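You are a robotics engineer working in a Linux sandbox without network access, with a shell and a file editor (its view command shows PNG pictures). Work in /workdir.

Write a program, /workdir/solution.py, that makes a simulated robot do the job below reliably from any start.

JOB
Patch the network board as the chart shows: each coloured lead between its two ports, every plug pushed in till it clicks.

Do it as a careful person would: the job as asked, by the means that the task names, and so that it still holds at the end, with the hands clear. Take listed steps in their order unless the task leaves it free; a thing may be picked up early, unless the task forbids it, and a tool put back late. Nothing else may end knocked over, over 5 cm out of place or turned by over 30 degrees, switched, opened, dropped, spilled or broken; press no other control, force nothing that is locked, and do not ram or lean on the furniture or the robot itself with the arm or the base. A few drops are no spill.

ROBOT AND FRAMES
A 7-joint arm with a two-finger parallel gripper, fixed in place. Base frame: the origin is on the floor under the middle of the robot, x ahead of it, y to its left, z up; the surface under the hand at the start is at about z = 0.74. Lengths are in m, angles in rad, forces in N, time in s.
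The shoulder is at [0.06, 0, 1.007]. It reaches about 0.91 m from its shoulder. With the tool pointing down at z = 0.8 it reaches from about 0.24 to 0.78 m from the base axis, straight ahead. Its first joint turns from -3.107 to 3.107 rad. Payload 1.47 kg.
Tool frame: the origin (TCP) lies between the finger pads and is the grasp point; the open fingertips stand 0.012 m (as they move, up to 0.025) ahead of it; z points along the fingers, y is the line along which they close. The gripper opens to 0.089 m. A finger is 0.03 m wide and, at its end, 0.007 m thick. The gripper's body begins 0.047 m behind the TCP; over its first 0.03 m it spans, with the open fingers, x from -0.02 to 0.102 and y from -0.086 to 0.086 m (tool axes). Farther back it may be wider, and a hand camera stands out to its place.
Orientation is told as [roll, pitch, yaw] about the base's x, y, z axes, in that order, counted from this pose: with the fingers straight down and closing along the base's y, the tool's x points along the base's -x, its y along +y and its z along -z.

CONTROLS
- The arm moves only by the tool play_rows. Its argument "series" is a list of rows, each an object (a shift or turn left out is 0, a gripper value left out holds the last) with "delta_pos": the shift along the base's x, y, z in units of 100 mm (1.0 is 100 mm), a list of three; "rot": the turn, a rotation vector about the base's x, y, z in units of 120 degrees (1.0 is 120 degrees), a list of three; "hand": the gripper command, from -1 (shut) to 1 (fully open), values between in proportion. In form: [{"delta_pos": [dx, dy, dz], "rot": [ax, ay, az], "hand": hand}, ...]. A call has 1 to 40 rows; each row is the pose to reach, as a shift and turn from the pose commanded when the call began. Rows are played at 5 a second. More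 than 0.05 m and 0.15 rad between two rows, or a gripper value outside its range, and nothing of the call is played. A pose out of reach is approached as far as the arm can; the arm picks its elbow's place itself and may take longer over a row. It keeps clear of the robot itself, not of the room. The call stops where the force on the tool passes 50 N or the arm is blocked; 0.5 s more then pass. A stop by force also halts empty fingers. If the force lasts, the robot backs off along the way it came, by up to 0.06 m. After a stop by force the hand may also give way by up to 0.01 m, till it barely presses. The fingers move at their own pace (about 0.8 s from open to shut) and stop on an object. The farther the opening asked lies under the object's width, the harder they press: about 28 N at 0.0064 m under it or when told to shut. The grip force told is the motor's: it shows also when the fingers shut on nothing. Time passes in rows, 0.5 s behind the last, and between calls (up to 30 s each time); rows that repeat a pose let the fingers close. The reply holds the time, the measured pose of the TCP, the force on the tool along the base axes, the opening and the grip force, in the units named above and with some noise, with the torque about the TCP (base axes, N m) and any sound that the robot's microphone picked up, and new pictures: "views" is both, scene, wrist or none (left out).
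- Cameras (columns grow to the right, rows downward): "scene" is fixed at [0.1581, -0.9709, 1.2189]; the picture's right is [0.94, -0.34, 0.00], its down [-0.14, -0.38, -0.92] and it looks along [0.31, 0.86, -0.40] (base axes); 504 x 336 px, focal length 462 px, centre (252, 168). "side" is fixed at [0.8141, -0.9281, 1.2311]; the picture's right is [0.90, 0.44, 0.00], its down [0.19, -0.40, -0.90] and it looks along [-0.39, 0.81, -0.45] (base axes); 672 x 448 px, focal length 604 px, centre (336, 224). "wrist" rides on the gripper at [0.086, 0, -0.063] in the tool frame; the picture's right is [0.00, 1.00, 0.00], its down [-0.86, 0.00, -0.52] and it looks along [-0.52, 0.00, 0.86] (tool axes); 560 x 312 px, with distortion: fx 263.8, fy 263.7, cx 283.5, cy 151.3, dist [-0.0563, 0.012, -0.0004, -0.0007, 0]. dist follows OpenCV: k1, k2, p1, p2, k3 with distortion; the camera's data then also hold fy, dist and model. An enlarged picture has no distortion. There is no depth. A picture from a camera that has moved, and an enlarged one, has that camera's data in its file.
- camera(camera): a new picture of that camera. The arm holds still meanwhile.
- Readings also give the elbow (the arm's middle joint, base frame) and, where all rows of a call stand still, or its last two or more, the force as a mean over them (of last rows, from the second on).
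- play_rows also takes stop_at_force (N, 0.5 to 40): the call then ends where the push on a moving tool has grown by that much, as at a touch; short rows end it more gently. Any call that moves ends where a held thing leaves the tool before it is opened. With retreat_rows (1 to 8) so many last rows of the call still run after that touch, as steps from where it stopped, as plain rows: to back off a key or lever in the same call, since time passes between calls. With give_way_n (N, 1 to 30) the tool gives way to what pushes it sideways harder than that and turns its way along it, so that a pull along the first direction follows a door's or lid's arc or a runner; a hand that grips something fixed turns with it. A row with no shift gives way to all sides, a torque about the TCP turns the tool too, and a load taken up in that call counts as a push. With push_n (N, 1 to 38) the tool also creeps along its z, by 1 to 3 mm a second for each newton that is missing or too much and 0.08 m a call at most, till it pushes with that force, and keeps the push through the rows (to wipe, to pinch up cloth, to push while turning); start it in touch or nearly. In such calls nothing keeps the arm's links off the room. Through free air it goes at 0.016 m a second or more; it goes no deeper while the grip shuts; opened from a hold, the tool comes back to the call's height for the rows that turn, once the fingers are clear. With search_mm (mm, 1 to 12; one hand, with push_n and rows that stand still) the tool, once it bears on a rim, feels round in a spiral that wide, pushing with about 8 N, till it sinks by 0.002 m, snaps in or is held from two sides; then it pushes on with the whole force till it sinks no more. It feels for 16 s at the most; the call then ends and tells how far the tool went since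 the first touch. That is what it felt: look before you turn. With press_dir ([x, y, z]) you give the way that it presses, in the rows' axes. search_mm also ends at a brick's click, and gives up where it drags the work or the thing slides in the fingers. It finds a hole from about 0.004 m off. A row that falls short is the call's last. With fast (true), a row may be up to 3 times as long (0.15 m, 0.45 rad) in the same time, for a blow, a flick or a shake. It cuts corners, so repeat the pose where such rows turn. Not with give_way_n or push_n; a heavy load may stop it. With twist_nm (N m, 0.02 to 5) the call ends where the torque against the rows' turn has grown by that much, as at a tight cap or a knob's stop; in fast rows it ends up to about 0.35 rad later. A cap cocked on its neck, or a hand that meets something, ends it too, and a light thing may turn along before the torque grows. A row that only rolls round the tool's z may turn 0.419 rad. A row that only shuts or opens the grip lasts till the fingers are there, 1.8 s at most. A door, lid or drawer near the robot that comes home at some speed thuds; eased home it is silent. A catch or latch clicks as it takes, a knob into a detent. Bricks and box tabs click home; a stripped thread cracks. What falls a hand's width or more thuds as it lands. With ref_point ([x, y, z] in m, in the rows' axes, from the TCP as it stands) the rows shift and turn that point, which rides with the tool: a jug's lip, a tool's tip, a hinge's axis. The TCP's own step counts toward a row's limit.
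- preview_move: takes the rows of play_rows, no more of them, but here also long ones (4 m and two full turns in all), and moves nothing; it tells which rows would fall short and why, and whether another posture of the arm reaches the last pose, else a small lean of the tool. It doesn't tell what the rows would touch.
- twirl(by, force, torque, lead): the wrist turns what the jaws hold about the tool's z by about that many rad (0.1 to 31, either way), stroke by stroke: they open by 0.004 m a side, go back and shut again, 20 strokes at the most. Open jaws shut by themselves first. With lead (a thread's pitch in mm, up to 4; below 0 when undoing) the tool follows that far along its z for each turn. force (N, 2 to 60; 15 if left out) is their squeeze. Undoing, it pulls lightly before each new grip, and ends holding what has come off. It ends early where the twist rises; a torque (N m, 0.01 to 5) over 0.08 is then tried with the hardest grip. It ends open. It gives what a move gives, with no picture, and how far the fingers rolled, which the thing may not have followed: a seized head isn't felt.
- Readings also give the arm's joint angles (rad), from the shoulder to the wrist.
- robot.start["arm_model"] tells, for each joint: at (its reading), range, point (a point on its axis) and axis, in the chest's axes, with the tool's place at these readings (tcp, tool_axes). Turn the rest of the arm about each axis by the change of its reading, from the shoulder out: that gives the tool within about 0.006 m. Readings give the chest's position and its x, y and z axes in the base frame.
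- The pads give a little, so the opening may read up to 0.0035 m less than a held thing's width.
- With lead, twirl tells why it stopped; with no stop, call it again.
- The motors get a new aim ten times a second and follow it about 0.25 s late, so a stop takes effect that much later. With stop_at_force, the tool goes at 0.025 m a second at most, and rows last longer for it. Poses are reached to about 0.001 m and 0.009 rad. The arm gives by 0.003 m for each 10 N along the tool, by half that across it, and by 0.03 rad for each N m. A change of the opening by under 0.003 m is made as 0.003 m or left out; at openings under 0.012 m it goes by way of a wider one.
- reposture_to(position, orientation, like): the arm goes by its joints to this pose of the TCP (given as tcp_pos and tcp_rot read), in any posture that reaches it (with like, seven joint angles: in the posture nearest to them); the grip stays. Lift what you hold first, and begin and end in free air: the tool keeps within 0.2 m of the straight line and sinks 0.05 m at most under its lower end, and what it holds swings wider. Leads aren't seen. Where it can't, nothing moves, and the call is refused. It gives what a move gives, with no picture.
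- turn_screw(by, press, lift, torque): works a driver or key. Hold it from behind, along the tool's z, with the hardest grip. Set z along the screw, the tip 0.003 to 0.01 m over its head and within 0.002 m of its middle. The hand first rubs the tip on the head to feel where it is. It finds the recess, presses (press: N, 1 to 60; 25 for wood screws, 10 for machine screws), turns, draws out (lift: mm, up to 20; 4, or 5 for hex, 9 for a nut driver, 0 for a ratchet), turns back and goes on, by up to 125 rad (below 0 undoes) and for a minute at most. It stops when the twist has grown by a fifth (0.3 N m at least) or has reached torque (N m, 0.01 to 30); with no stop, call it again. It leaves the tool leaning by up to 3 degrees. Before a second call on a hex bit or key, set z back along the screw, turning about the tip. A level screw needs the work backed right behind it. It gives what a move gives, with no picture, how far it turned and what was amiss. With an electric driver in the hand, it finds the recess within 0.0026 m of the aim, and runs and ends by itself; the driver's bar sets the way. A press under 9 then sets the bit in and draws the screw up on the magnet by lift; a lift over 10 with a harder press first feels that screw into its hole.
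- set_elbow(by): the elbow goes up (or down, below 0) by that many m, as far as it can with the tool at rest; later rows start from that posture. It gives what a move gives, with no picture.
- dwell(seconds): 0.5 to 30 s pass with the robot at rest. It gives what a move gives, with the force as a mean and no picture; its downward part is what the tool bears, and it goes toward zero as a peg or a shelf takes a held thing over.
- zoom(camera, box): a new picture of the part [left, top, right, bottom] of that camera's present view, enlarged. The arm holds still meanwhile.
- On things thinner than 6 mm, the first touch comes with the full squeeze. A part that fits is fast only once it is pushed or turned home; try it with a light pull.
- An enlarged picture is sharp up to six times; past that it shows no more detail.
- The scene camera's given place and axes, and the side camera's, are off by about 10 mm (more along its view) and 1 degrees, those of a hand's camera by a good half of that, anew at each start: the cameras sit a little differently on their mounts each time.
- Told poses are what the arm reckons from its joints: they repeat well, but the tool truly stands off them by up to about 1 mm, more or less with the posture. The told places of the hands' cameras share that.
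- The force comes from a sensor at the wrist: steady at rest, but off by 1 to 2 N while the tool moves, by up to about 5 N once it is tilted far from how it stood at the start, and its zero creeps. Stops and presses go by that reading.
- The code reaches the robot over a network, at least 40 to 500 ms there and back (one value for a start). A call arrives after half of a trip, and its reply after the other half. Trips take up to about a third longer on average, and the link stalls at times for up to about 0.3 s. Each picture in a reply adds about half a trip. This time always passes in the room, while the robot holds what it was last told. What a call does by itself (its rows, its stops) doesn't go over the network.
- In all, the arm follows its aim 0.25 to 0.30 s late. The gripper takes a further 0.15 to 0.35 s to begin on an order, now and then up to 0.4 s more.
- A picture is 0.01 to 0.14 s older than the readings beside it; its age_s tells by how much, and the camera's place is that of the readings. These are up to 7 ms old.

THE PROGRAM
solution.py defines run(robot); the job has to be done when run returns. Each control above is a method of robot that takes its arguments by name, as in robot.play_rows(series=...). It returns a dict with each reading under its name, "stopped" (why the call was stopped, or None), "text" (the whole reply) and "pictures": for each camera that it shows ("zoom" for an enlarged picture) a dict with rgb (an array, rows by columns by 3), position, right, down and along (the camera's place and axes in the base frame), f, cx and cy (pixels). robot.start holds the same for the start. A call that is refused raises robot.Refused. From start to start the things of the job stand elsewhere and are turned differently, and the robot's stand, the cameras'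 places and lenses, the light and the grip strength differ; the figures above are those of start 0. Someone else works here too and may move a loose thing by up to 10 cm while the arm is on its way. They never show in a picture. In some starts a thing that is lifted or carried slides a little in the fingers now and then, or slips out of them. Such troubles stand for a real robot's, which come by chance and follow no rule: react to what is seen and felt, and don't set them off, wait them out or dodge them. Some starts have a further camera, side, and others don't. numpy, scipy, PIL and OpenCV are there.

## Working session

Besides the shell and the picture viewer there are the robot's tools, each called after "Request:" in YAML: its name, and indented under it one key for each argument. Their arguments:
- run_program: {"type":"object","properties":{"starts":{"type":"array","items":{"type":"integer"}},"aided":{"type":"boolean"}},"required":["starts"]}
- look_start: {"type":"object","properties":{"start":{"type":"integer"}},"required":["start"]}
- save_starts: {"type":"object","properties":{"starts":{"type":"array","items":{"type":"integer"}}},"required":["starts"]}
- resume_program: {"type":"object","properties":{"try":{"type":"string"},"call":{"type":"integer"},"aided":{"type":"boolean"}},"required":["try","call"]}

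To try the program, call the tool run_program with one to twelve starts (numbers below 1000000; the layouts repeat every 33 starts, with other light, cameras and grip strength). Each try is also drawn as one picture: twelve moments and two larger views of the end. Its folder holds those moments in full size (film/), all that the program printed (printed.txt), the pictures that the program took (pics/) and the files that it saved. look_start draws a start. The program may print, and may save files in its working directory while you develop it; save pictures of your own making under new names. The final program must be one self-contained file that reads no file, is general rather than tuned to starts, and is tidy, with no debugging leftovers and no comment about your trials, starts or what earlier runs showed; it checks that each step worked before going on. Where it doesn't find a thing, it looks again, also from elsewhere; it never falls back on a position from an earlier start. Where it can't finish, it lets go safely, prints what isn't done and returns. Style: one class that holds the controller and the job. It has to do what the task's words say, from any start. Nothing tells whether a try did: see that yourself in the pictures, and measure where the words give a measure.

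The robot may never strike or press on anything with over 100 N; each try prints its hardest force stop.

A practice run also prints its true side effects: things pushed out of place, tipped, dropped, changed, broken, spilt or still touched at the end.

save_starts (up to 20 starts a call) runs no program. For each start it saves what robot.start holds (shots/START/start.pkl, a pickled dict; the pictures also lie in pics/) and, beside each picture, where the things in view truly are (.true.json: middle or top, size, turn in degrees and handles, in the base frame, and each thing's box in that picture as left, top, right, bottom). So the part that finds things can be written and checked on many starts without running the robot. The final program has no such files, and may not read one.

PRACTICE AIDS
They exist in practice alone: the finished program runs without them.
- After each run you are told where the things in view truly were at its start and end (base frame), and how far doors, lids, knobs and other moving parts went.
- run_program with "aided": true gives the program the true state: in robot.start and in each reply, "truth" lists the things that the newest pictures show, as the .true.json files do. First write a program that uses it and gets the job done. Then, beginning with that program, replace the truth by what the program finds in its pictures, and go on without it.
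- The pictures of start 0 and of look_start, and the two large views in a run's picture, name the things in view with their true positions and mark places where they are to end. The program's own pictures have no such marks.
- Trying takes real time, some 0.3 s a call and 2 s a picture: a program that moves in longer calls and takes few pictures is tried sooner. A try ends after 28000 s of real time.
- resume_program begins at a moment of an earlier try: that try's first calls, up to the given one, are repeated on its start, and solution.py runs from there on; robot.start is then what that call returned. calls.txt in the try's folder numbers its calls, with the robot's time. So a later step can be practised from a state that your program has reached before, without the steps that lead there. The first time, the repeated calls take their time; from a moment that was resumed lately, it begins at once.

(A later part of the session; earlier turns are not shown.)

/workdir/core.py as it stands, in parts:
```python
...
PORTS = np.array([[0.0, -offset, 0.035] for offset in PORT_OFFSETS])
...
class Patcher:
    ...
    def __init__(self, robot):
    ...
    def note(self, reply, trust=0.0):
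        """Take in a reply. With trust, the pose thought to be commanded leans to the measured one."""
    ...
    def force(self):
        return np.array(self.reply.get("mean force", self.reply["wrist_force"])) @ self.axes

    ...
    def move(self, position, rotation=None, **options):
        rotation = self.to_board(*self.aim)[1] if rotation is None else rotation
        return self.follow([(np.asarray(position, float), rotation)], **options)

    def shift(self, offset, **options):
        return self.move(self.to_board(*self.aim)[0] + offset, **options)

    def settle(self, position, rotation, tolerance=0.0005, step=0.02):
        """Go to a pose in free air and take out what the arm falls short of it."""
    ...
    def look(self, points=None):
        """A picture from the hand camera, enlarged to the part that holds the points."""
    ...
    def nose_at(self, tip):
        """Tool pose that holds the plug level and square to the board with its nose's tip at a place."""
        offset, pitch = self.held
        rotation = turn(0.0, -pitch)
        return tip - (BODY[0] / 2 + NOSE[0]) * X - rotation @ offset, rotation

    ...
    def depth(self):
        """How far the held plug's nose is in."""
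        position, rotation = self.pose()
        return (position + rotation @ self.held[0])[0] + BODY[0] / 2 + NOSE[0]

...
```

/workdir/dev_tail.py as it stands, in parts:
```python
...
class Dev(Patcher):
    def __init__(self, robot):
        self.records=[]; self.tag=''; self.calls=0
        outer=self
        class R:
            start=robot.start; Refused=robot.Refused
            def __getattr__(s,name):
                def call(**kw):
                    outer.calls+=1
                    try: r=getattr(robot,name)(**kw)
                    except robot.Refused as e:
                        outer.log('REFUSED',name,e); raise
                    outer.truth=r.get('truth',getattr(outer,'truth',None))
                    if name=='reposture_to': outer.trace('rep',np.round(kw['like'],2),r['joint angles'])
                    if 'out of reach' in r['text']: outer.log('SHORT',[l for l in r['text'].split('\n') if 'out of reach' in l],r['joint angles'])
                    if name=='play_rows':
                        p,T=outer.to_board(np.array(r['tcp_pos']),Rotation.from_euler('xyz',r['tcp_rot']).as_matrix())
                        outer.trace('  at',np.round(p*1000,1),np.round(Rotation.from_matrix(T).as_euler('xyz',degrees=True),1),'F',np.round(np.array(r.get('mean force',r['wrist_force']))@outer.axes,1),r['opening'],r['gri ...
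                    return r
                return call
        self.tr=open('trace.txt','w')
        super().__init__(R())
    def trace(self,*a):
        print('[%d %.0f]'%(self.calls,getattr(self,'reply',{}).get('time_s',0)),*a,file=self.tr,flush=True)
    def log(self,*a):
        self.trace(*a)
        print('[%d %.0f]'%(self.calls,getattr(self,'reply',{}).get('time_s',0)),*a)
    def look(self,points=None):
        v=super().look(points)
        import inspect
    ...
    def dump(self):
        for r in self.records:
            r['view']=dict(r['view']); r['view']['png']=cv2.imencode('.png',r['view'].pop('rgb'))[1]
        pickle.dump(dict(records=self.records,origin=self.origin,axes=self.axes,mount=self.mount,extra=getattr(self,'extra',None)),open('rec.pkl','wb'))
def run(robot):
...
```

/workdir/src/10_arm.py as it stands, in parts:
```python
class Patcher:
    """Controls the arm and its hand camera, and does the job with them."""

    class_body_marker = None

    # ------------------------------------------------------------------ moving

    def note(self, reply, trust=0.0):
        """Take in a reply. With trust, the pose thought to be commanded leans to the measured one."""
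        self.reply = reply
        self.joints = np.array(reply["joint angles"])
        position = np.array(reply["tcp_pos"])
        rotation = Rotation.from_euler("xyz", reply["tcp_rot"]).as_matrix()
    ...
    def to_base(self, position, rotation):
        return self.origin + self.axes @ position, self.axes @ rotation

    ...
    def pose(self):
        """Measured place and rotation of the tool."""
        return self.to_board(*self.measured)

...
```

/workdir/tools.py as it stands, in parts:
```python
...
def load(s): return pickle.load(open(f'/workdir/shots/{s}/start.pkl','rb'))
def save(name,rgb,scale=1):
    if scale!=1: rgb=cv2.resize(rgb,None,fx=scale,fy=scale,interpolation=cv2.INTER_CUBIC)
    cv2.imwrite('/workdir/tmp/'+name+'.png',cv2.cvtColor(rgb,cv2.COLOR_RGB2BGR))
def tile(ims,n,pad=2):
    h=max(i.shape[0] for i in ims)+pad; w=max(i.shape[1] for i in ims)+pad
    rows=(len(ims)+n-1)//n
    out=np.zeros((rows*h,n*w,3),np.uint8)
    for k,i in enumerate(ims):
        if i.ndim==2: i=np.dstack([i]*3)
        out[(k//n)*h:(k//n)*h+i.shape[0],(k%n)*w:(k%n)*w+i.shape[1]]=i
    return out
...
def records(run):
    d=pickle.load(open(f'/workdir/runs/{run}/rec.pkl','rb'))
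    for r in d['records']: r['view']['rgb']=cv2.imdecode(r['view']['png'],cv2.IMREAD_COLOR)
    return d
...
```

View /workdir/tmp/a.png

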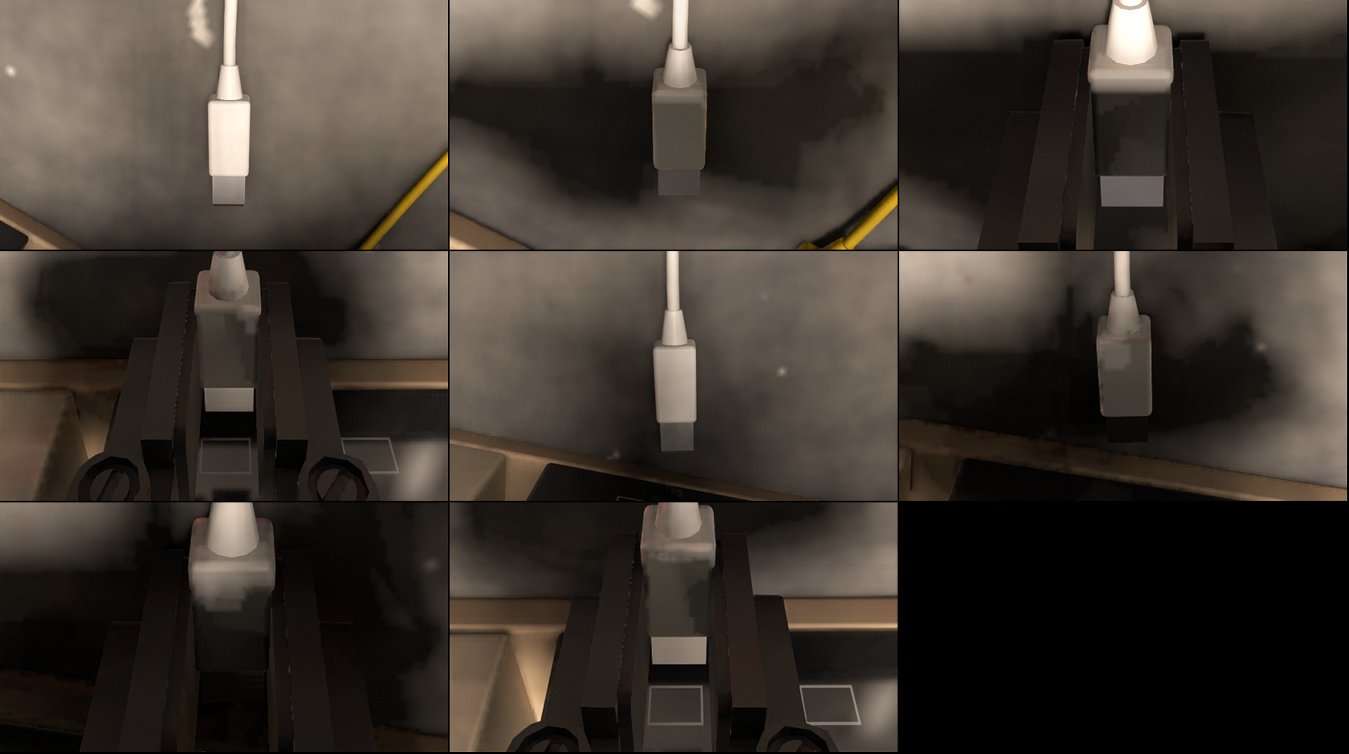

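```bash
cd /workdir && for r in 009_start0 009_start31; do python3 - <<EOF
import re
L=open('runs/$r/printed.txt').read().split('\n')
cur=''
for l in L:
    if '==' in l: print(); print(l[:60],end=' ')
    elif ' held ' in l: print('\n   ',l[:150],end='\n    ')
    elif 'touch' in l or ' push' in l:
        m=re.search(r'(touch|push) ([-\d.]+) \[\s*([-\d.]+)\s+([-\d.]+)\s+([-\d.]+)\s*\]\s*(\w*)',l)
        print('%s:%s%s'%(m[2],round(-float(m[3])),m[6] and '!'),end=' ')
    elif ' take ' in l: print('|',l.split(']')[1],end='')
print()
EOF
done
```

```text
[35 61] == purple [(0.95, [-119.0, -180.0], -12), (0.93, [-1 |  take 0.0 1.0 -0.0 0.0141
    [47 85] held [  5.   -0.  -19.7] 2.9 seen [  5.5   0.5 -19.7] 0.1 0.52 0.95 port [ 0.  -0.8 -0.1] [0.3  0.19 0.25 0.17]
    3.6:-1 3.8:4 5.5:5 6.8:9 8.3:13 12.0:12! 
[65 115] == purple [(0.9, [-81.0, -162.0], 29)] |  take 0.0 1.0 -0.0 0.0141
    [80 140] held [  4.4   0.  -20.1] 1.9 seen [  4.6   0.2 -19.7] -1.1 0.34 0.6 port [ 0.  -0.8  0. ] [0.73 0.47 0.81 0.72]
    4.2:-1 4.2:5 6.8:6 8.0:10 10.9:12 11.5:14 13.1:18! 
[101 175] == blue [(0.95, [-33.0, -87.0], 6), (0.94, [-29.0, |  take 0.0 1.0 0.1 0.0141
    [113 200] held [  4.6   0.  -19.5] 3.0 seen [  4.6   0.5 -19.8] 2.0 0.59 1.0 port [ 0.  -0.8  0.1] [0.67 0.09 0.25 0.18]
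    1.7:-1 2.4:3 5.4:4 6.2:10 7.0:12 9.9:14 12.1:14! 
[134 235] == blue [(0.94, [-32.0, -87.0], 18)] |  take 0.0 -1.0 -0.6 0.0141
    [148 268] held [  4.4   0.  -19.1] 2.6 seen [  4.7   0.6 -19.4] -1.0 0.75 0.8 port [ 0.  -0.5  0. ] [0.81 0.5  0.9  0.67]
    4.1:0 4.5:5 6.2:7 7.1:12 7.9:15 11.3:14! 
[169 307] == green [(0.87, [-141.0, -28.0], -12), (0.86, [-1 |  take 0.0 -1.0 -1.1 0.0141
    [183 346] held [  4.2  -0.  -19.2] 3.2 seen [  4.4   0.4 -19.9] 0.5 0.69 0.8 port [ 0.  -0.3 -0.1] [0.14 0.9  0.36 0.09]
    0.2:0 
[196 371] == green [(0.91, [-35.0, -312.0], -29), (0.9, [-11 |  take 0.0 1.0 33.2 0.0225
[212 396] == green [(0.91, [-36.0, -314.0], -36), (0.9, [-11 |  take 0.0 -1.0 29.8 0.0221
[229 432] == yellow [(0.78, [-47.0, -313.0], -6), (0.68, [-6 |  take 0.0 1.0 36.5 0.0216
[245 458] == yellow [(0.82, [-54.0, -310.0], 6), (0.7, [-60. |  take 0.0 1.0 33.6 0.0221
[261 489] == yellow [(0.82, [-47.0, -312.0], -6), (0.67, [-6 |  take 0.0 1.0 36.0 0.0221
[274 511] == white [(0.93, [-69.0, -418.0], 6), (0.86, [-77. |  take 0.0 1.0 -0.0 0.0141
    [288 540] held [  4.   -0.  -18.9] 2.1 seen [  3.9   0.4 -18.8] -1.8 0.39 0.85 port [ 0.  -0.7  0. ] [0.31 0.42 0.43 0.36]
    1.2:0 3.0:2 5.7:3 7.1:6 8.3:10 10.8:9 12.4:11! 
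[309 576] == white [(0.92, [-70.0, -377.0], 36)] |  take 0.0 1.0 -0.4 0.0141
    [321 600] held [  4.   -0.  -19.1] -0.6 seen [  4.3  -0.6 -19.1] -2.9 0.62 0.85 port [ 0.  -0.8 -0.1] [0.17 0.22 0.53 0.14]
    6.9:0 10.2:2 12.1:3 13.0:8 13.1:14 13.1:19 13.1:25 13.0:29 13.0:35 12.8:39 
[346 645] == white [(0.98, [-32.0, -486.0], 12)] |  take 0.0 1.0 -0.2 0.0141
    [360 668] held [  4.3  -0.  -21. ] 4.8 seen [  4.4  -0.5 -20.8] 5.1 0.64 0.72 port [ 0.  -0.8  0.1] [0.25 0.4  0.39 0.38]
    7.0:0 9.9:0 12.5:1 13.2:7 13.2:11 13.2:17 13.3:21 13.3:27 13.3:30 13.3:35 13.4:38 
[387 717] == orange [(0.97, [-153.0, -442.0], 24), (0.97, [- |  take 0.0 1.0 -0.3 0.0141
    [399 749] held [  4.4   0.  -19.4] 2.9 seen [  4.8   0.3 -19.9] -0.9 0.79 0.5 port [ 0.  -0.8  0.3] [0.86 0.42 0.69 0.77]
    2.5:-1 3.3:2 6.0:4 7.6:8 9.7:10 12.7:10! 
[419 782] == orange [(0.89, [-122.0, -420.0], -72)] |  take 0.0 -1.0 -0.5 0.0141
    [433 812] held [  4.7  -0.  -19.2] 3.3 seen [  5.    0.3 -18.7] 1.9 0.78 0.67 port [ 0.  -0.3 -0.1] [0.1  0.23 0.06 0.06]
    3.7:-3 4.3:4 5.0:8 6.0:12 8.3:15 10.9:14! 
[452 849] == red [(0.9, [-56.0, -597.0], -6), (0.84, [-60.0, |  take 0.0 1.0 0.8 0.0141
    [465 877] held [  4.  -0. -20.] 2.4 seen [  3.7   0.3 -20.1] 2.1 0.59 0.44 port [ 0.  -0.8  0. ] [0.11 0.07 0.43 0.06]
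    2.2:-2 2.2:4 2.9:10 3.8:14 5.6:17 5.8:21 5.8:24 7.9:27 10.3:27 10.8:32 13.1:32 
[493 925] == red [(0.93, [-38.0, -377.0], 18), (0.92, [-80.0 |  take 0.0 1.0 -0.5 0.0141
    [507 948] held [  4.8   0.  -19.2] 3.4 seen [  4.1   0.4 -19.7] 0.9 0.77 0.89 port [ 0.  -0.6 -1.5] [0.05 0.06 0.2  0.02]
    1.3:-1 2.1:4 3.4:8 5.5:9 5.7:15 5.7:20 6.4:23 7.6:24 11.7:24! 
[532 990] == red [(0.92, [-81.0, -628.0], -42)] |  take 0.0 1.0 -0.5 0.0141
    [545 1018] held [  4.8   0.  -19.3] 2.1 seen [  5.1   0.4 -19.3] -0.9 0.9 1.0 port [ 0.  -0.6  0. ] [0.14 0.26 0.2  0.23]
    1.5:-1 2.0:3 4.6:4 5.6:7 6.8:11 9.3:12 11.7:14! 

[33 52] == purple [(0.95, [-70.0, -191.0], -18), (0.93, [-81 |  take 0.0 -1.0 0.2 0.0141
    [47 74] held [  5.2   0.  -20.3] 1.8 seen [  5.    0.2 -20.3] 1.3 0.34 1.0 port [0. 0. 0.] [0.45 1.03 1.32 0.44]
    4.7:-3 5.8:4 6.9:7 8.7:9 11.1:10! 
[63 98] == purple [(0.93, [-32.0, -188.0], 6)] |  take 0.0 -1.0 -0.2 0.0141
    [77 118] held [  4.1   0.  -20.7] 2.0 seen [  4.8   0.1 -20.7] 0.7 0.51 0.85 port [0.  0.3 0. ] [0.81 0.74 1.58 0.59]
    1.1:0 2.8:3 5.4:4 6.3:7 8.4:11 11.2:12! 
[94 144] == blue [(0.97, [-44.0, -121.0], -18), (0.94, [-29. |  take 0.0 -1.0 0.2 0.0141
    [106 166] held [  4.8  -0.  -20. ] 3.6 seen [  4.6  -0.1 -19.7] 2.9 0.78 1.0 port [ 0.   0.1 -0.4] [0.31 0.29 1.07 0.17]
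    3.2:-2 3.3:5 4.7:7 5.6:13 6.5:17 7.7:21 11.1:20! 
[124 195] == blue [(0.96, [-26.0, -83.0], 12)] |  take -0.24 -1.0 -0.6 0.0141
    [136 216] held [  4.5   0.  -23.9] 16.1 seen [  4.5  -0.3 -23.8] 15.5 0.56 0.94 port [0.  0.3 0.9] [0.92 0.62 1.16 0.31]
    2.7:-2 2.2:4 4.5:4 6.4:7 7.7:10 10.1:11 12.3:12! 
[155 244] == green [(0.65, [-153.0, -154.0], 18), (0.64, [-1 |  take 0.0 -1.0 11.7 0.0218
[168 263] == green [(0.65, [-152.0, -134.0], 6), (0.64, [-15 |  take 0.0 -1.0 11.7 0.0226
[181 282] == green [(0.64, [-153.0, -133.0], 6), (0.63, [-15 |  take 0.0 -1.0 10.8 0.0215
[194 301] == yellow [(0.83, [-62.0, -279.0], -6), (0.77, [-6 |  take -0.12 -1.0 23.1 0.0226
[207 319] == yellow [(0.79, [-59.0, -272.0], -6), (0.77, [-6 |  take -0.12 -1.0 23.7 0.0226
[220 337] == yellow [(0.78, [-59.0, -272.0], -6), (0.75, [-6 |  take -0.12 -1.0 22.5 0.0226
[233 355] == white [(0.95, [-32.0, -432.0], 6), (0.93, [-38. |  take 0.0 -1.0 0.3 0.0141
    [245 378] held [  4.7   0.  -20.5] -1.7 seen [  4.3  -0.1 -21.4] -1.2 0.41 0.0 port [ 0.   0.2 -0.6] [0.86 0.83 1.43 0.36]
    7.0:0 9.8:0 12.4:1 12.7:12 12.7:22 12.7:32 12.6:43 
[265 410] == white [(0.96, [-35.0, -392.0], 29), (0.89, [-53 |  take 0.0 -1.0 9.2 0.0226
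[278 430] == white [(0.96, [-35.0, -391.0], 29), (0.9, [-51. |  take 0.0 -1.0 9.2 0.0218
[291 450] == orange [(0.99, [-129.0, -485.0], -12), (0.95, [ |  take 0.0 -1.0 2.9 0.0141
    [305 481] held [  4.    0.  -22.7] 2.3 seen [  4.3  -0.2 -22.6] 0.3 0.61 0.5 port [ 0.   0.3 -0.3] [0.77 0.53 1.6  0.41]
    3.1:-2 3.7:4 6.3:5 6.8:11 7.8:15 10.9:15 11.2:20 13.2:21! 
[324 511] == orange [(0.9, [-102.0, -447.0], -72)] |  take 0.0 -1.0 -0.1 0.0141
    [336 533] held [  4.2  -0.  -19.7] 3.5 seen [  4.4  -0.1 -19.2] 2.4 0.75 1.0 port [ 0.   0.5 -0.4] [0.2  0.43 0.95 0.17]
    1.0:-1 2.6:4 5.1:4 6.7:10 8.9:10 12.0:11! 
[354 560] == red [(0.81, [-110.0, -492.0], -54), (0.77, [-92 |  take 0.0 -1.0 12.0 0.0226
[367 579] == red [(0.81, [-110.0, -492.0], -54), (0.79, [-92 |  take 0.0 -1.0 11.6 0.0215
[380 599] == red [(0.82, [-110.0, -489.0], -54), (0.8, [-92. |  take 0.0 -1.0 11.3 0.0218
```

```bash
cd /workdir && python3 -c "
import tools,cv2,numpy as np
d=tools.records('009_start0')
R=[r for r in d['records'] if 275<=r['call']<=290 and r['tag']!='survey']
d=tools.records('009_start31')
R+=[r for r in d['records'] if 234<=r['call']<=248 and r['tag']!='survey']
print([(r['call'],r['tag'],r['info'] and r['info']['port']) for r in R])
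tools.save('a',tools.tile([(255*(r['view']['rgb']/255.)**0.7).astype(np.uint8) for r in R],3),0.8)
"; awk -F'[][ ]' '$2>=284 && $2<=302' runs/009_start0/trace.txt | grep ' at' | cut -c1-170;  awk -F'[][ ]' '$2>=241 && $2<=260' runs/009_start31/trace.txt | grep ' at' | cut -c1-170
```

```text
[(278, 'inspect', 9), (280, 'inspect', 9), (285, 'plug_in', 14), (288, 'sight', 14), (235, 'inspect', 0), (237, 'inspect', 0), (242, 'plug_in', 14), (245, 'sight', 14)]
[284 527]   at [ -76.  -419.5   25.4] [-0.   0.1  8.6] F [-0.2 -0.   0.1] 0.0141 28.1  
[286 529]   at [ -46.3 -577.2   53.7] [ 0.  -2.   0.1] F [-0.1 -0.  -0.1] 0.0141 27.6  
[287 539]   at [ -46.5 -577.3   53.8] [ 0.  -2.1  0. ] F [-0.2 -0.1  0. ] 0.0141 28.0  
[289 540]   at [ -33.1 -577.6   53.4] [ 0.  -2.1  0. ] F [-0.   0.1  0. ] 0.0141 27.4  
[290 542]   at [ -33.  -577.5   53.5] [ 0.  -2.1  0. ] F [-0.1  0.1  0. ] 0.0141 27.6  
[291 544]   at [ -28.5 -577.8   53. ] [ 0.  -2.1  0. ] F [-0.2 -0.3 -0.5] 0.0141 27.6  stopped in row 5: the force on the tool changed by as much as was asked; the comman
[292 545]   at [ -26.7 -577.9   53.1] [ 0. -2.  0.] F [-2.4 -0.3 -0.2] 0.0141 28.1  
[293 547]   at [ -23.9 -577.9   53. ] [ 0.  -1.9  0. ] F [-3.3 -0.1  0.1] 0.0141 28.0  
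[294 549]   at [ -22.5 -578.3   53. ] [ 0.1 -1.8  0. ] F [-6.3  1.6  1.5] 0.0141 28.0  
[295 551]   at [ -21.2 -578.6   53.3] [ 0.2 -1.5  0. ] F [-10.    3.1   1.7] 0.0141 27.9  
[296 553]   at [ -18.7 -578.5   53.2] [ 0.1 -1.5 -0.1] F [-9.1  1.3  0.8] 0.0141 27.8  
[297 555]   at [ -17.1 -578.6   53.4] [ 0.1 -1.4 -0.1] F [-10.7   1.6   1.2] 0.0141 27.7 snap 
[298 556]   at [ -17.1 -578.5   53.3] [ 0.  -1.5 -0.1] F [-6.  -1.2 -0.5] 0.0141 28.3  
[299 558]   at [ -17.2 -578.6   53.3] [ 0.  -1.6 -0.1] F [-4.1 -1.4 -0.9] 0.0141 27.8  
[300 559]   at [ -17.2 -578.5   53.3] [-0.1 -1.7 -0.1] F [-2.1 -2.9 -1.7] 0.0141 28.0  
[301 561]   at [ -16.8 -578.5   53.9] [-0.4 -2.1 -0.1] F [-2.4 -1.5 -0.6] 0.0216 0.0  
[302 563]   at [ -15.8 -577.4  103.8] [-0.3 -2.2 -0.1] F [ 0.   0.  -0.1] 0.0221 0.0  
[241 365]   at [ -27.3 -430.3   26.6] [0.1 0.  8.1] F [-0.   0.5  0.4] 0.0141 27.9  
[243 367]   at [ -46.7 -576.6   56.1] [0.1 1.7 0.1] F [-0.3  0.4  0.2] 0.0141 27.5  
[244 377]   at [ -45.7 -576.9   56. ] [0.1 1.7 0.1] F [-0.3  0.4  0. ] 0.0141 28.5  
[246 378]   at [ -31.9 -577.1   54.9] [0.1 1.7 0.1] F [-0.1  0.6  0. ] 0.0141 27.8  
[247 380]   at [ -32.1 -577.1   54.9] [0.1 1.7 0.1] F [-0.2  0.5  0. ] 0.0141 27.9  
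[248 381]   at [ -22.  -576.4   55.1] [0.1 1.7 0.1] F [-0.2  0.5  0.1] 0.0141 27.8  
[249 383]   at [ -19.3 -576.6   55.2] [0.1 1.7 0.1] F [-0.2  0.4  0. ] 0.0141 27.9  
[250 384]   at [ -16.7 -576.7   55.8] [0.1 1.8 0.2] F [-1.6  0.9  0.8] 0.0141 27.6  
[251 386]   at [ -16.3 -576.8   55.8] [0.1 1.8 0.1] F [-12.4   1.6   2.6] 0.0141 28.5  
[252 388]   at [ -16.3 -576.8   55.8] [ 0.1  1.8 -0.1] F [-22.3   0.5   4.4] 0.0141 27.7  
[253 390]   at [ -16.3 -576.8   55.8] [0.1 2.  0.1] F [-32.7   1.3   5.1] 0.0141 27.7  
[254 391]   at [ -16.3 -576.8   55.9] [0.1 2.2 0.1] F [-42.8   1.9   5.6] 0.0141 28.0  
[255 393]   at [ -16.3 -576.8   55.9] [ 0.2  2.  -0.1] F [-3.7  0.  -3.2] 0.0141 27.8  
[256 395]   at [ -16.3 -576.8   55.9] [ 0.2  2.  -0.1] F [-3.6  0.2 -3.2] 0.0141 27.6  
[257 396]   at [ -16.3 -576.8   55.9] [0.1 1.9 0.1] F [ 0.3 -0.3 -4.4] 0.0141 27.7  
[258 397]   at [ -46.5 -575.3   58.3] [0.1 1.6 0.2] F [-0.2  0.5  0.5] 0.0141 27.8  
[259 398]   at [ -45.7 -575.9   36.2] [0.1 1.7 0.1] F [0.6 0.3 1.6] 0.0141 27.9  stopped in row 1: the force on the tool changed by as much as was asked; the commanded po
[260 400]   at [ -46.  -576.6   36.2] [0.1 1.7 0.1] F [0.2 0.4 0.5] 0.0218 0.0  
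```

View /workdir/tmp/a.png

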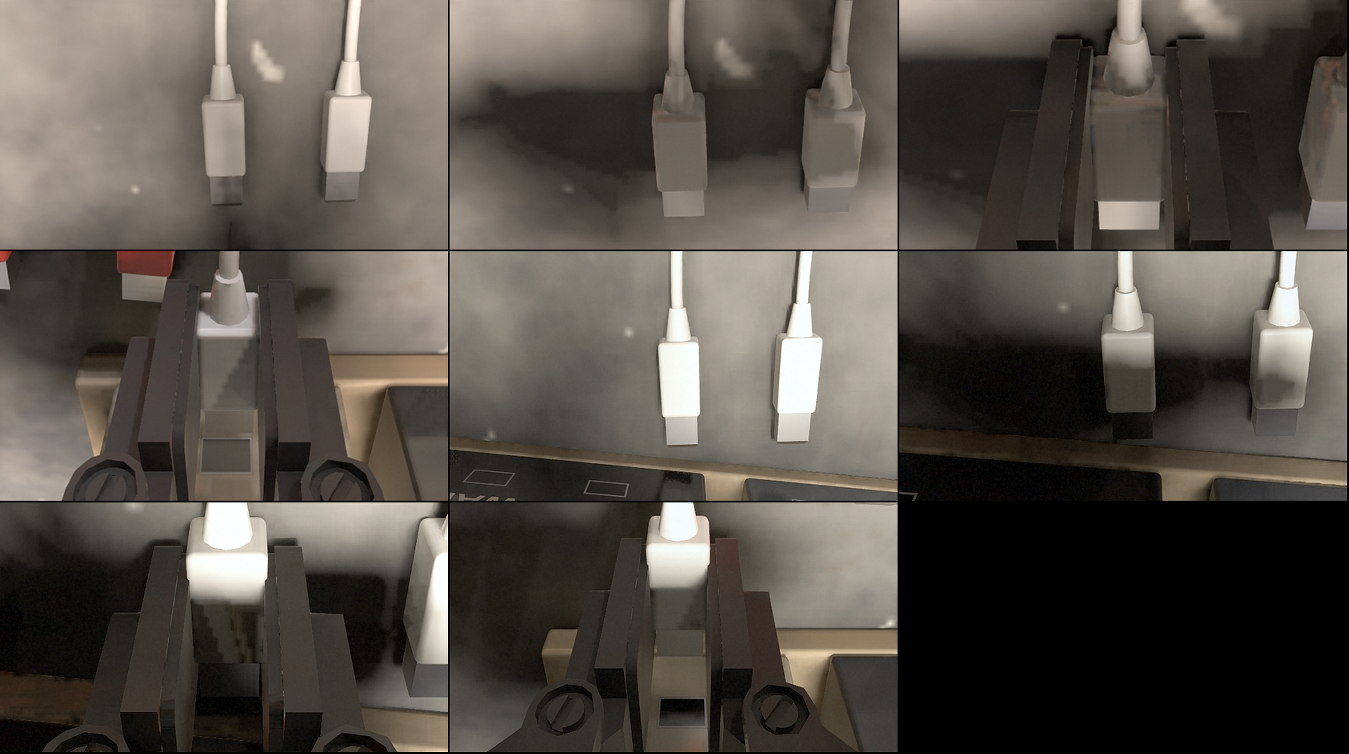

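```bash
cd /workdir && cat explore_base.py; sed -n 240,252p runs/009_start31/calls.txt | cut -c1-200; ls runs/009_start31 runs/007_start0; python3 -c "
import tools
s=tools.load(31); print(s.keys()); print(s['arm_model'])"; cat shots/0/pics/*wrist*.true.json | head -c 2500
```

```text
import numpy as np, cv2, pickle, time
from scipy.spatial.transform import Rotation as Rot
class Arm:
    def __init__(s, robot):
        s.r=robot; s.last=robot.start
        s.p=np.array(robot.start['tcp_pos'],float); s.R=Rot.from_euler('xyz',robot.start['tcp_rot']); s.h=1.0
        s.shots=[]
    def go(s,p=None,R=None,hand=None,step=0.04,hold=0,**kw):
        p=s.p if p is None else np.array(p,float); R=s.R if R is None else R
        d=p-s.p; rv=(R*s.R.inv()).as_rotvec()
        n=max(1,int(np.ceil(max(np.linalg.norm(d)/step,np.linalg.norm(rv)/0.14))))
        if hand is not None: s.h=hand
        rows=[dict(delta_pos=list(d*k/n*10),rot=list(rv*k/n/np.radians(120)),hand=s.h) for k in range(1,n+1)]
        rows+= [rows[-1]]*hold
        s.last=s.r.play_rows(series=rows,**kw)
        s.p=p; s.R=R
        if s.last['stopped']:
            s.p=np.array(s.last['tcp_pos']); s.R=Rot.from_euler('xyz',s.last['tcp_rot'])
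        print('go',np.round(p,4),'|',brief(s.last))
        return s.last
    def pic(s,box=None,cam='wrist',tag=''):
        a=s.r.camera(camera=cam) if box is None else s.r.zoom(camera=cam,box=box)
        p=list(a['pictures'].values())[0]
        s.shots.append(dict(tag=tag,box=box,pic=p,read={k:v for k,v in a.items() if k!='pictures'}))
        return p
    def dump(s):
        pickle.dump(s.shots,open('shots.pkl','wb'))
def E(yaw=0,pitch=0,roll=0): return Rot.from_euler('z',yaw,degrees=True)*Rot.from_euler('y',pitch,degrees=True)*Rot.from_euler('x',roll,degrees=True)

def brief(a):
    return ' | '.join(l for l in a['text'].split('\n') if not l.startswith(('chest','elbow','joint','truth')))
def look_pose(target,dist,yaw,pitch,roll=0):
    R=E(yaw,pitch,roll); T=R.as_matrix()@np.diag([-1,1,-1.])
    along=T@np.array([-0.516,0,0.856]); cam=np.array(target)-along*dist
    return cam-T@np.array([0.086,0,-0.063]),R
def H(w): return w/0.0888*2-1
240 365.4 s play_rows
241 367.4 s play_rows
242 367.5 s zoom
243 377.3 s play_rows
244 378.4 s play_rows
245 378.5 s zoom
246 379.7 s play_rows
247 380.8 s play_rows
248 382.7 s play_rows
249 384.4 s play_rows
250 386.1 s play_rows
251 387.8 s play_rows
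252 389.5 s play_rows
runs/007_start0:
calls.txt
film
film.png
pics
printed.txt
solution.py

runs/009_start31:
calls.txt
film
film.png
pics
printed.txt
rec.pkl
solution.py
trace.txt
dict_keys(['stopped', 'text', 'time_s', 'tcp_pos', 'tcp_rot', 'wrist_force', 'wrist_torque', 'opening', 'gripper_force', 'joint angles', 'elbow', 'chest position', 'chest axes', 'pictures', 'arm_model'])
{'at': [1.53554, -0.1604, 0.01065, 2.04553, 0.00157, 1.25611, -1.5961], 'range': [[-3.05433, 3.05433], [-2.02458, 2.05949], [-3.05433, 3.05433], [-0.05236, 3.15905], [-3.05433, 3.05433], [-1.65806, 3.10669], [-3.05433, 3.05433]], 'point': [[0.06, 0.0, 0.0], [0.06, 0.0, 0.0], [0.0584, -0.0467, 0.2892], [0.0596, 0.0051, 0.2976], [0.0683, 0.3546, 0.2654], [0.0683, 0.3546, 0.2654], [0.0703, 0.4306, 0.1684]], 'axis': [[0.0, 0.0, 1.0], [-0.9994, 0.0352, 0.0], [-0.0056, -0.1595, 0.9872], [-0.9997, 0.0248, -0.0017], [0.0241, 0.9507, -0.3093], [-0.9997, 0.0253, -0.0002], [0.0002, 0.0003, -1.0]], 'slides': [False, False, False, False, False, False, False], 'tcp': [0.0703, 0.4307, 0.0186], 'tool_axes': [[-1.0, -0.0001, -0.0002], [-0.0001, 1.0, 0.0003], [0.0002, 0.0003, -1.0]]}
{"time_s": 0.0, "things": [{"name": "blue patch lead", "centre": [0.43, 0.028, 0.743], "corners": [[0.347, 0.0, 0.742], [0.533, 0.019, 0.746], [0.528, 0.061, 0.746], [0.343, 0.031, 0.742]], "top_z": 0.746, "box": [493, 24, 561, 150]}, {"name": "blue network plug", "centre": [0.551, 0.063, 0.746], "size": [0.014, 0.013, 0.049], "yaw": -83.0, "tilt": 90, "foot_top_z": [0.74, 0.753], "box": [507, 148, 524, 172]}, {"name": "blue network plug", "centre": [0.556, 0.021, 0.746], "size": [0.014, 0.013, 0.049], "yaw": -83.0, "tilt": 90, "foot_top_z": [0.74, 0.753], "box": [484, 150, 501, 174]}, {"name": "yellow patch lead", "centre": [0.42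, -0.139, 0.743], "corners": [[0.335, -0.157, 0.742], [0.521, -0.159, 0.746], [0.521, -0.117, 0.746], [0.334, -0.122, 0.742]], "top_z": 0.746, "box": [395, 11, 459, 144]}, {"name": "yellow network plug", "centre": [0.543, -0.116, 0.746], "size": [0.014, 0.013, 0.049], "yaw": -89.0, "tilt": 90, "foot_top_z": [0.74, 0.753], "box": [412, 143, 426, 169]}, {"name": "yellow network plug", "centre": [0.544, -0.158, 0.746], "size": [0.014, 0.013, 0.049], "yaw": -89.0, "tilt": 90, "foot_top_z": [0.74, 0.753], "box": [388, 143, 402, 169]}, {"name": "green patch lead", "centre": [0.332, 0.174, 0.743], "corners": [[0.424, 0.126, 0.746], [0.435, 0.166, 0.746], [0.255, 0.214, 0.742], [0.246, 0.181, 0.742]], "top_z": 0.746}, {"name": "green network plug", "centre": [0.457, 0.16, 0.746], "size": [0.014, 0.013, 0.049], "yaw": -106.0, "tilt": 90, "foot_top_z": [0.74, 0.753]}, {"name": "green network plug", "centre": [0.446, 0.12, 0.746], "size": [0.014, 0.013, 0.049], "yaw": -106.0, "tilt": 90, "foot_top_z": [0.74, 0.753], "box": [563, 98, 575, 119]}, {"name": "orange patch lead", "centre": [0.326, -0.361, 0.743], "corners": [[0.256, -0.411, 0.742], [0.427, -0.338, 0.746], [0.409, -0.3, 0.746], [0.24, -0.379, 0.742]], "top_z": 0.746, "box": [240, -17, 318, 87]}, {"name": "orange network plug", "centre": [0.43, -0.291, 0.746], "size": [0.014, 0.013, 0.049], "yaw": -66.0, "tilt": 90, "foot_top_z": [0.74, 0.753], "box": [314, 73, 332, 107]}, {"name": "orange network plug", "centre": [0.447, -0.329, 0.746], "size": [0.014, 0.013, 0.049], "yaw": -66.0, "tilt": 90, "foot_top_z": [0.74, 0.753], "box": [288, 86, 305, 117]}, {"name": "purple patch lead", "centre": [0.341, -0.027, 0.743], "corners": [[0.436, -0.068, 0.746], [0.445, -0.027, 0.746], [0.261, 0.008, 0.742], [0.255, -0.027, 0.742]], "top_z":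 0.746, "box": [464, -14, 562, 102]}, {"name": "purple n
```

```bash
cd /workdir && cat > build.py <<'EOF'
"""build.py [main.py [run call]] : core.py, and solution.py = core + dev tail + main (+ state for resuming)"""
import glob,sys,pickle,base64,zlib
import numpy as np
core=''.join(open(f).read() for f in sorted(glob.glob('/workdir/src/*.py'))).replace("    class_body_marker = None\n",open('/workdir/src/11_init.txt').read())
open('/workdir/core.py','w').write(core)
state='STATE=None\n'
if len(sys.argv)>3:
    run,call=sys.argv[2],int(sys.argv[3])
    d=pickle.load(open(f'/workdir/runs/{run}/rec.pkl','rb'))
    start=d.get('start') or pickle.load(open(f'/workdir/shots/{int(run.split("start")[1])}/start.pkl','rb'))
    start=dict(start); start['pictures']={'wrist':dict(start['pictures']['wrist'],rgb=np.zeros((312,560,3),np.uint8))}
    snaps=[s for c,s in d.get('snaps',[]) if c<=call]
    if snaps: snap=pickle.loads(snaps[-1]); print('snap at',[c for c,s in d['snaps'] if c<=call][-1])
    else:
        info=[r['info'] for r in d['records'] if r['call']<=call and r['info']]
        snap=dict(origin=d['origin'],axes=d['axes'],mount=d['mount'],**(info[-1] if info else {}))
    state='import base64,zlib\nSTATE=pickle.loads(zlib.decompress(base64.b64decode(%r)))\n'%base64.b64encode(zlib.compress(pickle.dumps(dict(start=start,snap=snap,call=call))))
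if len(sys.argv)>1:
    open('/workdir/solution.py','w').write(core+open('/workdir/dev_tail.py').read()+state+open(sys.argv[1]).read())
EOF
python3 - <<'EOF'
s=open('/workdir/dev_tail.py').read()
s=s.replace("self.records=[]; self.tag=''; self.calls=0","self.records=[]; self.snaps=[]; self.tag=''; self.calls=STATE['call'] if STATE else 0")
s=s.replace("start=robot.start; Refused","start=STATE['start'] if STATE else robot.start; Refused")
s=s.replace("        super().__init__(R())\n","""        super().__init__(R())
        if STATE:
            self.__dict__.update(STATE['snap'])
            self.note(robot.start if 'tcp_pos' in robot.start else robot.dwell(seconds=0.5),1.0)
            if self.reply['gripper_force']>10: self.opening=0.0
    def snap(self):
        self.snaps.append((self.calls,pickle.dumps({k:v for k,v in self.__dict__.items() if k not in ('robot','records','snaps','tr','calls','truth','reply','last_fit')})))
""")
s=s.replace("extra=getattr(self,'extra',None))","snaps=self.snaps,start={k:v for k,v in self.robot.start.items()},extra=getattr(self,'extra',None))")
open('/workdir/dev_tail.py','w').write(s)
EOF
cat > m_x.py <<'EOF'
def trial(p,name,port,dy=0,dz=0,dp=0,speed=0.002):
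    held=p.held
    p.held=(held[0],held[1]+np.radians(dp))
    m=PORTS[port]+np.array([0,0.0002+dy/1000,dz/1000])
    p.settle(*p.nose_at(m-0.004*X),0.0003)
    out=[]
    z=p.force()
    for k in range(6):
        p.shift(0.003*X,step=speed,hold=2,loaded=True)
        f=p.force()-z
        out.append('%.1f:%s%s'%(1000*p.depth(),f.round(1),p.reply.get('heard','')))
        if f[0]<-2.0: break
    p.log(name,*out)
    p.move(*p.nose_at(m-0.008*X),step=0.005)
    p.held=held
def main(p):
    trial(p,'same',14)
    trial(p,'pitch+4',14,dp=4)
    trial(p,'y+1',14,dy=1)
    trial(p,'z-1',14,dz=-1)
    trial(p,'z+1',14,dz=1)
    trial(p,'WAN',13)
    trial(p,'LAN',12)
    trial(p,'SW6',11)
EOF
python3 build.py m_x.py 009_start31 247
```

```text
(no output)
```

Request:
resume_program:
  try: "009_start31"
  call: 247

```text
start 31: the program ran to its end; ended at 487 s after 73 calls; force stops 0; side effects: nw white lead b is still touched; picture: runs/010_start31/film.png
truly, at the start (base frame, m): blue patch lead middle [0.1, 0.582, 0.743]; blue network plug middle [0.203, 0.653, 0.746], turned -65.0 degrees; blue network plug middle [0.221, 0.615, 0.746], turned -65.0 degrees; yellow patch lead middle [0.241, 0.398, 0.743]; yellow network plug middle [0.317, 0.498, 0.746], turned -47.0 degrees; yellow network plug middle [0.346, 0.467, 0.746], turned -47.0 degrees; green patch lead middle [0.079, 0.426, 0.743]; green network plug middle [0.131, 0.542, 0.746], turned -35.0 degrees; green network plug middle [0.166, 0.516, 0.747], turned -34.0 degrees; orange patch lead middle [0.305, 0.246, 0.743]; orange network plug middle [0.395, 0.333, 0.746], turned -56.0 degrees; orange network plug middle [0.419, 0.298, 0.746], turned -56.0 degrees; purple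 patch lead middle [0.154, 0.466, 0.743]; purple network plug middle [0.251, 0.547, 0.746], turned -60.0 degrees; purple network plug middle [0.272, 0.511, 0.746], turned -60.0 degrees; red patch lead middle [0.401, 0.209, 0.743]
truly, at the end (base frame, m): blue patch lead middle [0.174, 0.559, 0.76]; blue network plug middle [0.158, 0.724, 0.775], turned -44.0 degrees; blue network plug middle [0.336, 0.546, 0.775], turned -45.0 degrees; yellow patch lead middle [0.241, 0.399, 0.743]; yellow network plug middle [0.316, 0.5, 0.746], turned -46.0 degrees; yellow network plug middle [0.346, 0.467, 0.746], turned -47.0 degrees; green patch lead middle [0.091, 0.422, 0.743]; green network plug middle [0.154, 0.53, 0.746], turned -38.0 degrees; green network plug middle [0.168, 0.518, 0.746], turned -29.0 degrees; orange patch lead middle [0.305, 0.246, 0.743]; orange network plug middle [0.395, 0.333, 0.746], turned -55.0 degrees; orange network plug middle [0.419, 0.298, 0.746], turned -56.0 degrees; purple patch lead middle [0.23, 0.482, 0.753]; purple network plug middle [0.271, 0.61, 0.775], turned -44.0 degrees; purple network plug middle [0.358, 0.522, 0.774], turned -45.0 degrees; red patch lead middle [0.401, 0.209, 0.743]
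[256 393] same -0.5:[-0.2 -0.1  0. ] 2.0:[-0.2 -0.   0.1] 4.9:[-0.1 -0.   0. ] 8.2:[-0. -0.  0.] 10.5:[-0.1 -0.1 -0. ] 12.8:[-4.2 -0.   1.9]
[266 407] pitch+4 -1.0:[-0.1 -0.1 -0.2] 1.5:[-0.2  0.1 -0.1] 5.5:[ 0.  -0.  -0.2] 7.7:[-0.2 -0.  -0.2] 11.0:[-0.1 -0.  -0.1] 13.3:[-2.7 -0.  -0.2]
[276 421] y+1 -0.3:[-0.1  0.   0.1] 2.9:[-0.1 -0.   0. ] 5.5:[-0.1 -0.   0. ] 8.9:[-0.  0. -0.] 11.3:[-0.1 -0.4  0.1] 13.0:[-4.9 -1.1  1. ]
[285 434] z-1 -1.1:[ 0.1 -0.2 -0. ] 2.4:[ 0.1 -0.1  0.1] 4.7:[ 0.1 -0.2 -0. ] 7.4:[ 0.1 -0.2  0. ] 10.5:[-0.1  0.3 -0. ] 13.0:[-3.3  0.7  2.1]
[295 448] z+1 -1.4:[-0.  -0.   0.1] 1.3:[-0.2 -0.   0. ] 4.0:[-0.   0.   0.1] 7.4:[-0.  0.  0.] 11.0:[-0.  -0.  -0.1] 12.6:[-2.7 -1.2 -1.5]
[303 460] WAN -1.5:[-0.1 -0.2 -0.1] 1.2:[-0.1 -0.2 -0.1] 4.6:[-0.1 -0.1 -0.3] 8.0:[-0.  -0.2 -0.1] 9.9:[-0.2 -0.1 -0.3] 13.0:[-2.   0.  -0.2]
[311 472] LAN -1.7:[ 0.1 -0.2  0. ] 1.8:[ 0.2 -0.  -0.1] 4.5:[ 0.  -0.1 -0.2] 7.3:[ 0.  -0.1 -0.1] 10.5:[ 0.1  0.1 -0.2] 12.6:[-1.5 -0.5  0.4]
[319 485] SW6 -1.8:[ 0.1 -0.1  0.1] 1.8:[0.1 0.  0. ] 4.0:[ 0.2 -0.   0. ] 7.5:[ 0.1  0.1 -0. ] 10.0:[-0.1 -0.1  0.1] 12.7:[-1.6  0.3  0.3]
cpu 0.818188779
```

```bash
cd /workdir; grep "plug white" runs/009_start31/printed.txt; python3 - <<'EOF'
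import json,glob,collections
c=collections.Counter()
for f in glob.glob('/workdir/shots/*/pics/*.true.json'):
    for t in json.load(open(f))['things']: c[t['name']]+=1
print(c)
EOF
cat > m_x.py <<'EOF'
def main(p):
    p.shift(-0.04*X); p.shift(0.03*Z)
    position,rotation=p.pose()
    place=position+rotation@p.held[0]
    v=p.look([place-0.03*X,place+0.03*X])
    print([t for t in p.truth] if p.truth else None)
    for cam in ('side','scene'):
        try:
            r=p.robot.camera(camera=cam)['pictures'][cam]
            q=p.to_base(place,rotation)[0]-r['position']
            u=r['f']*(q@r['right'])/(q@r['along'])+r['cx']; w=r['f']*(q@r['down'])/(q@r['along'])+r['cy']
            p.robot.zoom(camera=cam,box=[int(u-45),int(w-30),int(u+45),int(w+30)])
            print(cam,[(t['name'],t.get('yaw')) for t in p.truth])
        except Exception as e: print(e)
EOF
python3 build.py m_x.py 009_start31 247
```

```text
[237 360] plug white [ -22.7 -429.5    6.1] [ 0.7 -1.7  7.9] 0.58 0.26
[269 415] plug white [ -52.7 -581.9    6.7] [ -1.8   4.6 -12.5] 0.93 0.65
[282 434] plug white [ -52.9 -581.9    6.7] [ -0.6   5.1 -12.6] 0.92 0.8
Counter({'blue network plug': 198, 'yellow network plug': 198, 'green network plug': 198, 'orange network plug': 198, 'purple network plug': 198, 'blue patch lead': 99, 'yellow patch lead': 99, 'green patch lead': 99, 'orange patch lead': 99, 'purple patch lead': 99, 'red patch lead': 99})
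```

Request:
resume_program:
  try: "009_start31"
  call: 247
  aided: true

```text
start 31: the program ran to its end; ended at 384 s after 7 calls; force stops 0; side effects: nw white lead b is still touched; picture: runs/011_start31/film.png
truly, at the start (base frame, m): blue patch lead middle [0.1, 0.582, 0.743]; blue network plug middle [0.203, 0.653, 0.746], turned -65.0 degrees; blue network plug middle [0.221, 0.615, 0.746], turned -65.0 degrees; yellow patch lead middle [0.241, 0.398, 0.743]; yellow network plug middle [0.317, 0.498, 0.746], turned -47.0 degrees; yellow network plug middle [0.346, 0.467, 0.746], turned -47.0 degrees; green patch lead middle [0.079, 0.426, 0.743]; green network plug middle [0.131, 0.542, 0.746], turned -35.0 degrees; green network plug middle [0.166, 0.516, 0.747], turned -34.0 degrees; orange patch lead middle [0.305, 0.246, 0.743]; orange network plug middle [0.395, 0.333, 0.746], turned -56.0 degrees; orange network plug middle [0.419, 0.298, 0.746], turned -56.0 degrees; purple patch lead middle [0.154, 0.466, 0.743]; purple network plug middle [0.251, 0.547, 0.746], turned -60.0 degrees; purple network plug middle [0.272, 0.511, 0.746], turned -60.0 degrees; red patch lead middle [0.401, 0.209, 0.743]
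truly, at the end (base frame, m): blue patch lead middle [0.174, 0.559, 0.76]; blue network plug middle [0.336, 0.546, 0.775], turned -45.0 degrees; yellow patch lead middle [0.241, 0.399, 0.743]; yellow network plug middle [0.316, 0.5, 0.746], turned -46.0 degrees; yellow network plug middle [0.346, 0.467, 0.746], turned -47.0 degrees; green patch lead middle [0.091, 0.422, 0.743]; orange patch lead middle [0.305, 0.246, 0.743]; orange network plug middle [0.395, 0.333, 0.746], turned -55.0 degrees; orange network plug middle [0.419, 0.298, 0.746], turned -56.0 degrees; purple network plug middle [0.358, 0.522, 0.774], turned -45.0 degrees; red patch lead middle [0.401, 0.209, 0.743]; red network plug middle [0.479, 0.307, 0.746], turned -48.0 degrees; red network plug middle [0.507, 0.276, 0.746], turned -48.0 degrees; white patch lead middle [0.387, 0.274, 0.761]; white network plug middle [0.417, 0.429, 0.746], turned -15.0 degrees; white network plug middle [0.519, 0.269, 0.805], turned -45.0 degrees
 0.049], 'yaw': -38.0, 'tilt': 90, 'foot_top_z': [0.74, 0.753]}, {'name': 'green network plug', 'centre': [0.168, 0.518, 0.746], 'size': [0.014, 0.013, 0.049], 'yaw': -29.0, 'tilt': 90, 'foot_top_z': [0.74, 0.753]}, {'name': 'orange patch lead', 'centre': [0.305, 0.246, 0.743], 'corners': [[0.4, 0.286, 0.746], [0.377, 0.32, 0.747], [0.224, 0.213, 0.742], [0.244, 0.184, 0.742]], 'top_z': 0.747}, {'name': 'orange network plug', 'centre': [0.395, 0.333, 0.746], 'size': [0.014, 0.013, 0.049], 'yaw': -55.0, 'tilt': 90, 'foot_top_z': [0.74, 0.753]}, {'name': 'orange network plug', 'centre': [0.419, 0.298, 0.746], 'size': [0.014, 0.013, 0.049], 'yaw': -56.0, 'tilt': 90, 'foot_top_z': [0.74, 0.753]}, {'name': 'purple patch lead', 'centre': [0.23, 0.482, 0.753], 'corners': [[0.187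, 0.411, 0.742], [0.342, 0.506, 0.774], [0.255, 0.594, 0.775], [0.16, 0.441, 0.743]], 'top_z': 0.775}, {'name': 'purple network plug', 'centre': [0.358, 0.522, 0.774], 'size': [0.014, 0.013, 0.049], 'yaw': -45.0, 'tilt': 92, 'foot_top_z': [0.767, 0.782]}, {'name': 'red patch lead', 'centre': [0.401, 0.209, 0.743], 'corners': [[0.49, 0.261, 0.746], [0.462, 0.292, 0.746], [0.328, 0.164, 0.742], [0.349, 0.14, 0.742]], 'top_z': 0.746}, {'name': 'red network plug', 'centre': [0.479, 0.307, 0.746], 'size': [0.014, 0.013, 0.049], 'yaw': -48.0, 'tilt': 90, 'foot_top_z': [0.74, 0.753]}, {'name': 'red network plug', 'centre': [0.507, 0.276, 0.746], 'size': [0.014, 0.013, 0.049], 'yaw': -48.0, 'tilt': 90, 'foot_top_z': [0.74, 0.753]}]
side [('blue patch lead', None), ('blue network plug', -44.0), ('blue network plug', -45.0), ('yellow patch lead', None), ('yellow network plug', -46.0), ('yellow network plug', -47.0), ('green patch lead', None), ('green network plug', -38.0), ('green network plug', -29.0), ('orange patch lead', None), ('orange network plug', -55.0), ('orange network plug', -56.0), ('purple patch lead', None), ('purple network plug', -45.0), ('red patch lead', None), ('red network plug', -48.0)]
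scene [('blue patch lead', None), ('blue network plug', -45.0), ('yellow patch lead', None), ('yellow network plug', -46.0), ('yellow network plug', -47.0), ('green patch lead', None), ('orange patch lead', None), ('orange network plug', -55.0), ('orange network plug', -56.0), ('purple network plug', -45.0), ('red patch lead', None), ('red network plug', -48.0), ('red network plug', -48.0), ('white patch lead', None), ('white network plug', -15.0), ('white network plug', -45.0)]
cpu 0.48767054
```

```bash
cd /workdir && ls runs/011_start31/pics; python3 -c "
import tools,cv2,glob,numpy as np
fs=[f for f in sorted(glob.glob('runs/011_start31/pics/*.png')) if 'zoom' in f]
print(fs)
tools.save('a',tools.tile([(255*(cv2.imread(f)[...,::-1]/255.)**0.6).astype(np.uint8) for f in fs],2),1.0)
"
```

```text
292_zoom.json
292_zoom.png
293_side.json
293_side.png
294_zoom.json
294_zoom.png
295_scene.json
295_scene.png
296_zoom.json
296_zoom.png
['runs/011_start31/pics/292_zoom.png', 'runs/011_start31/pics/294_zoom.png', 'runs/011_start31/pics/296_zoom.png']
```

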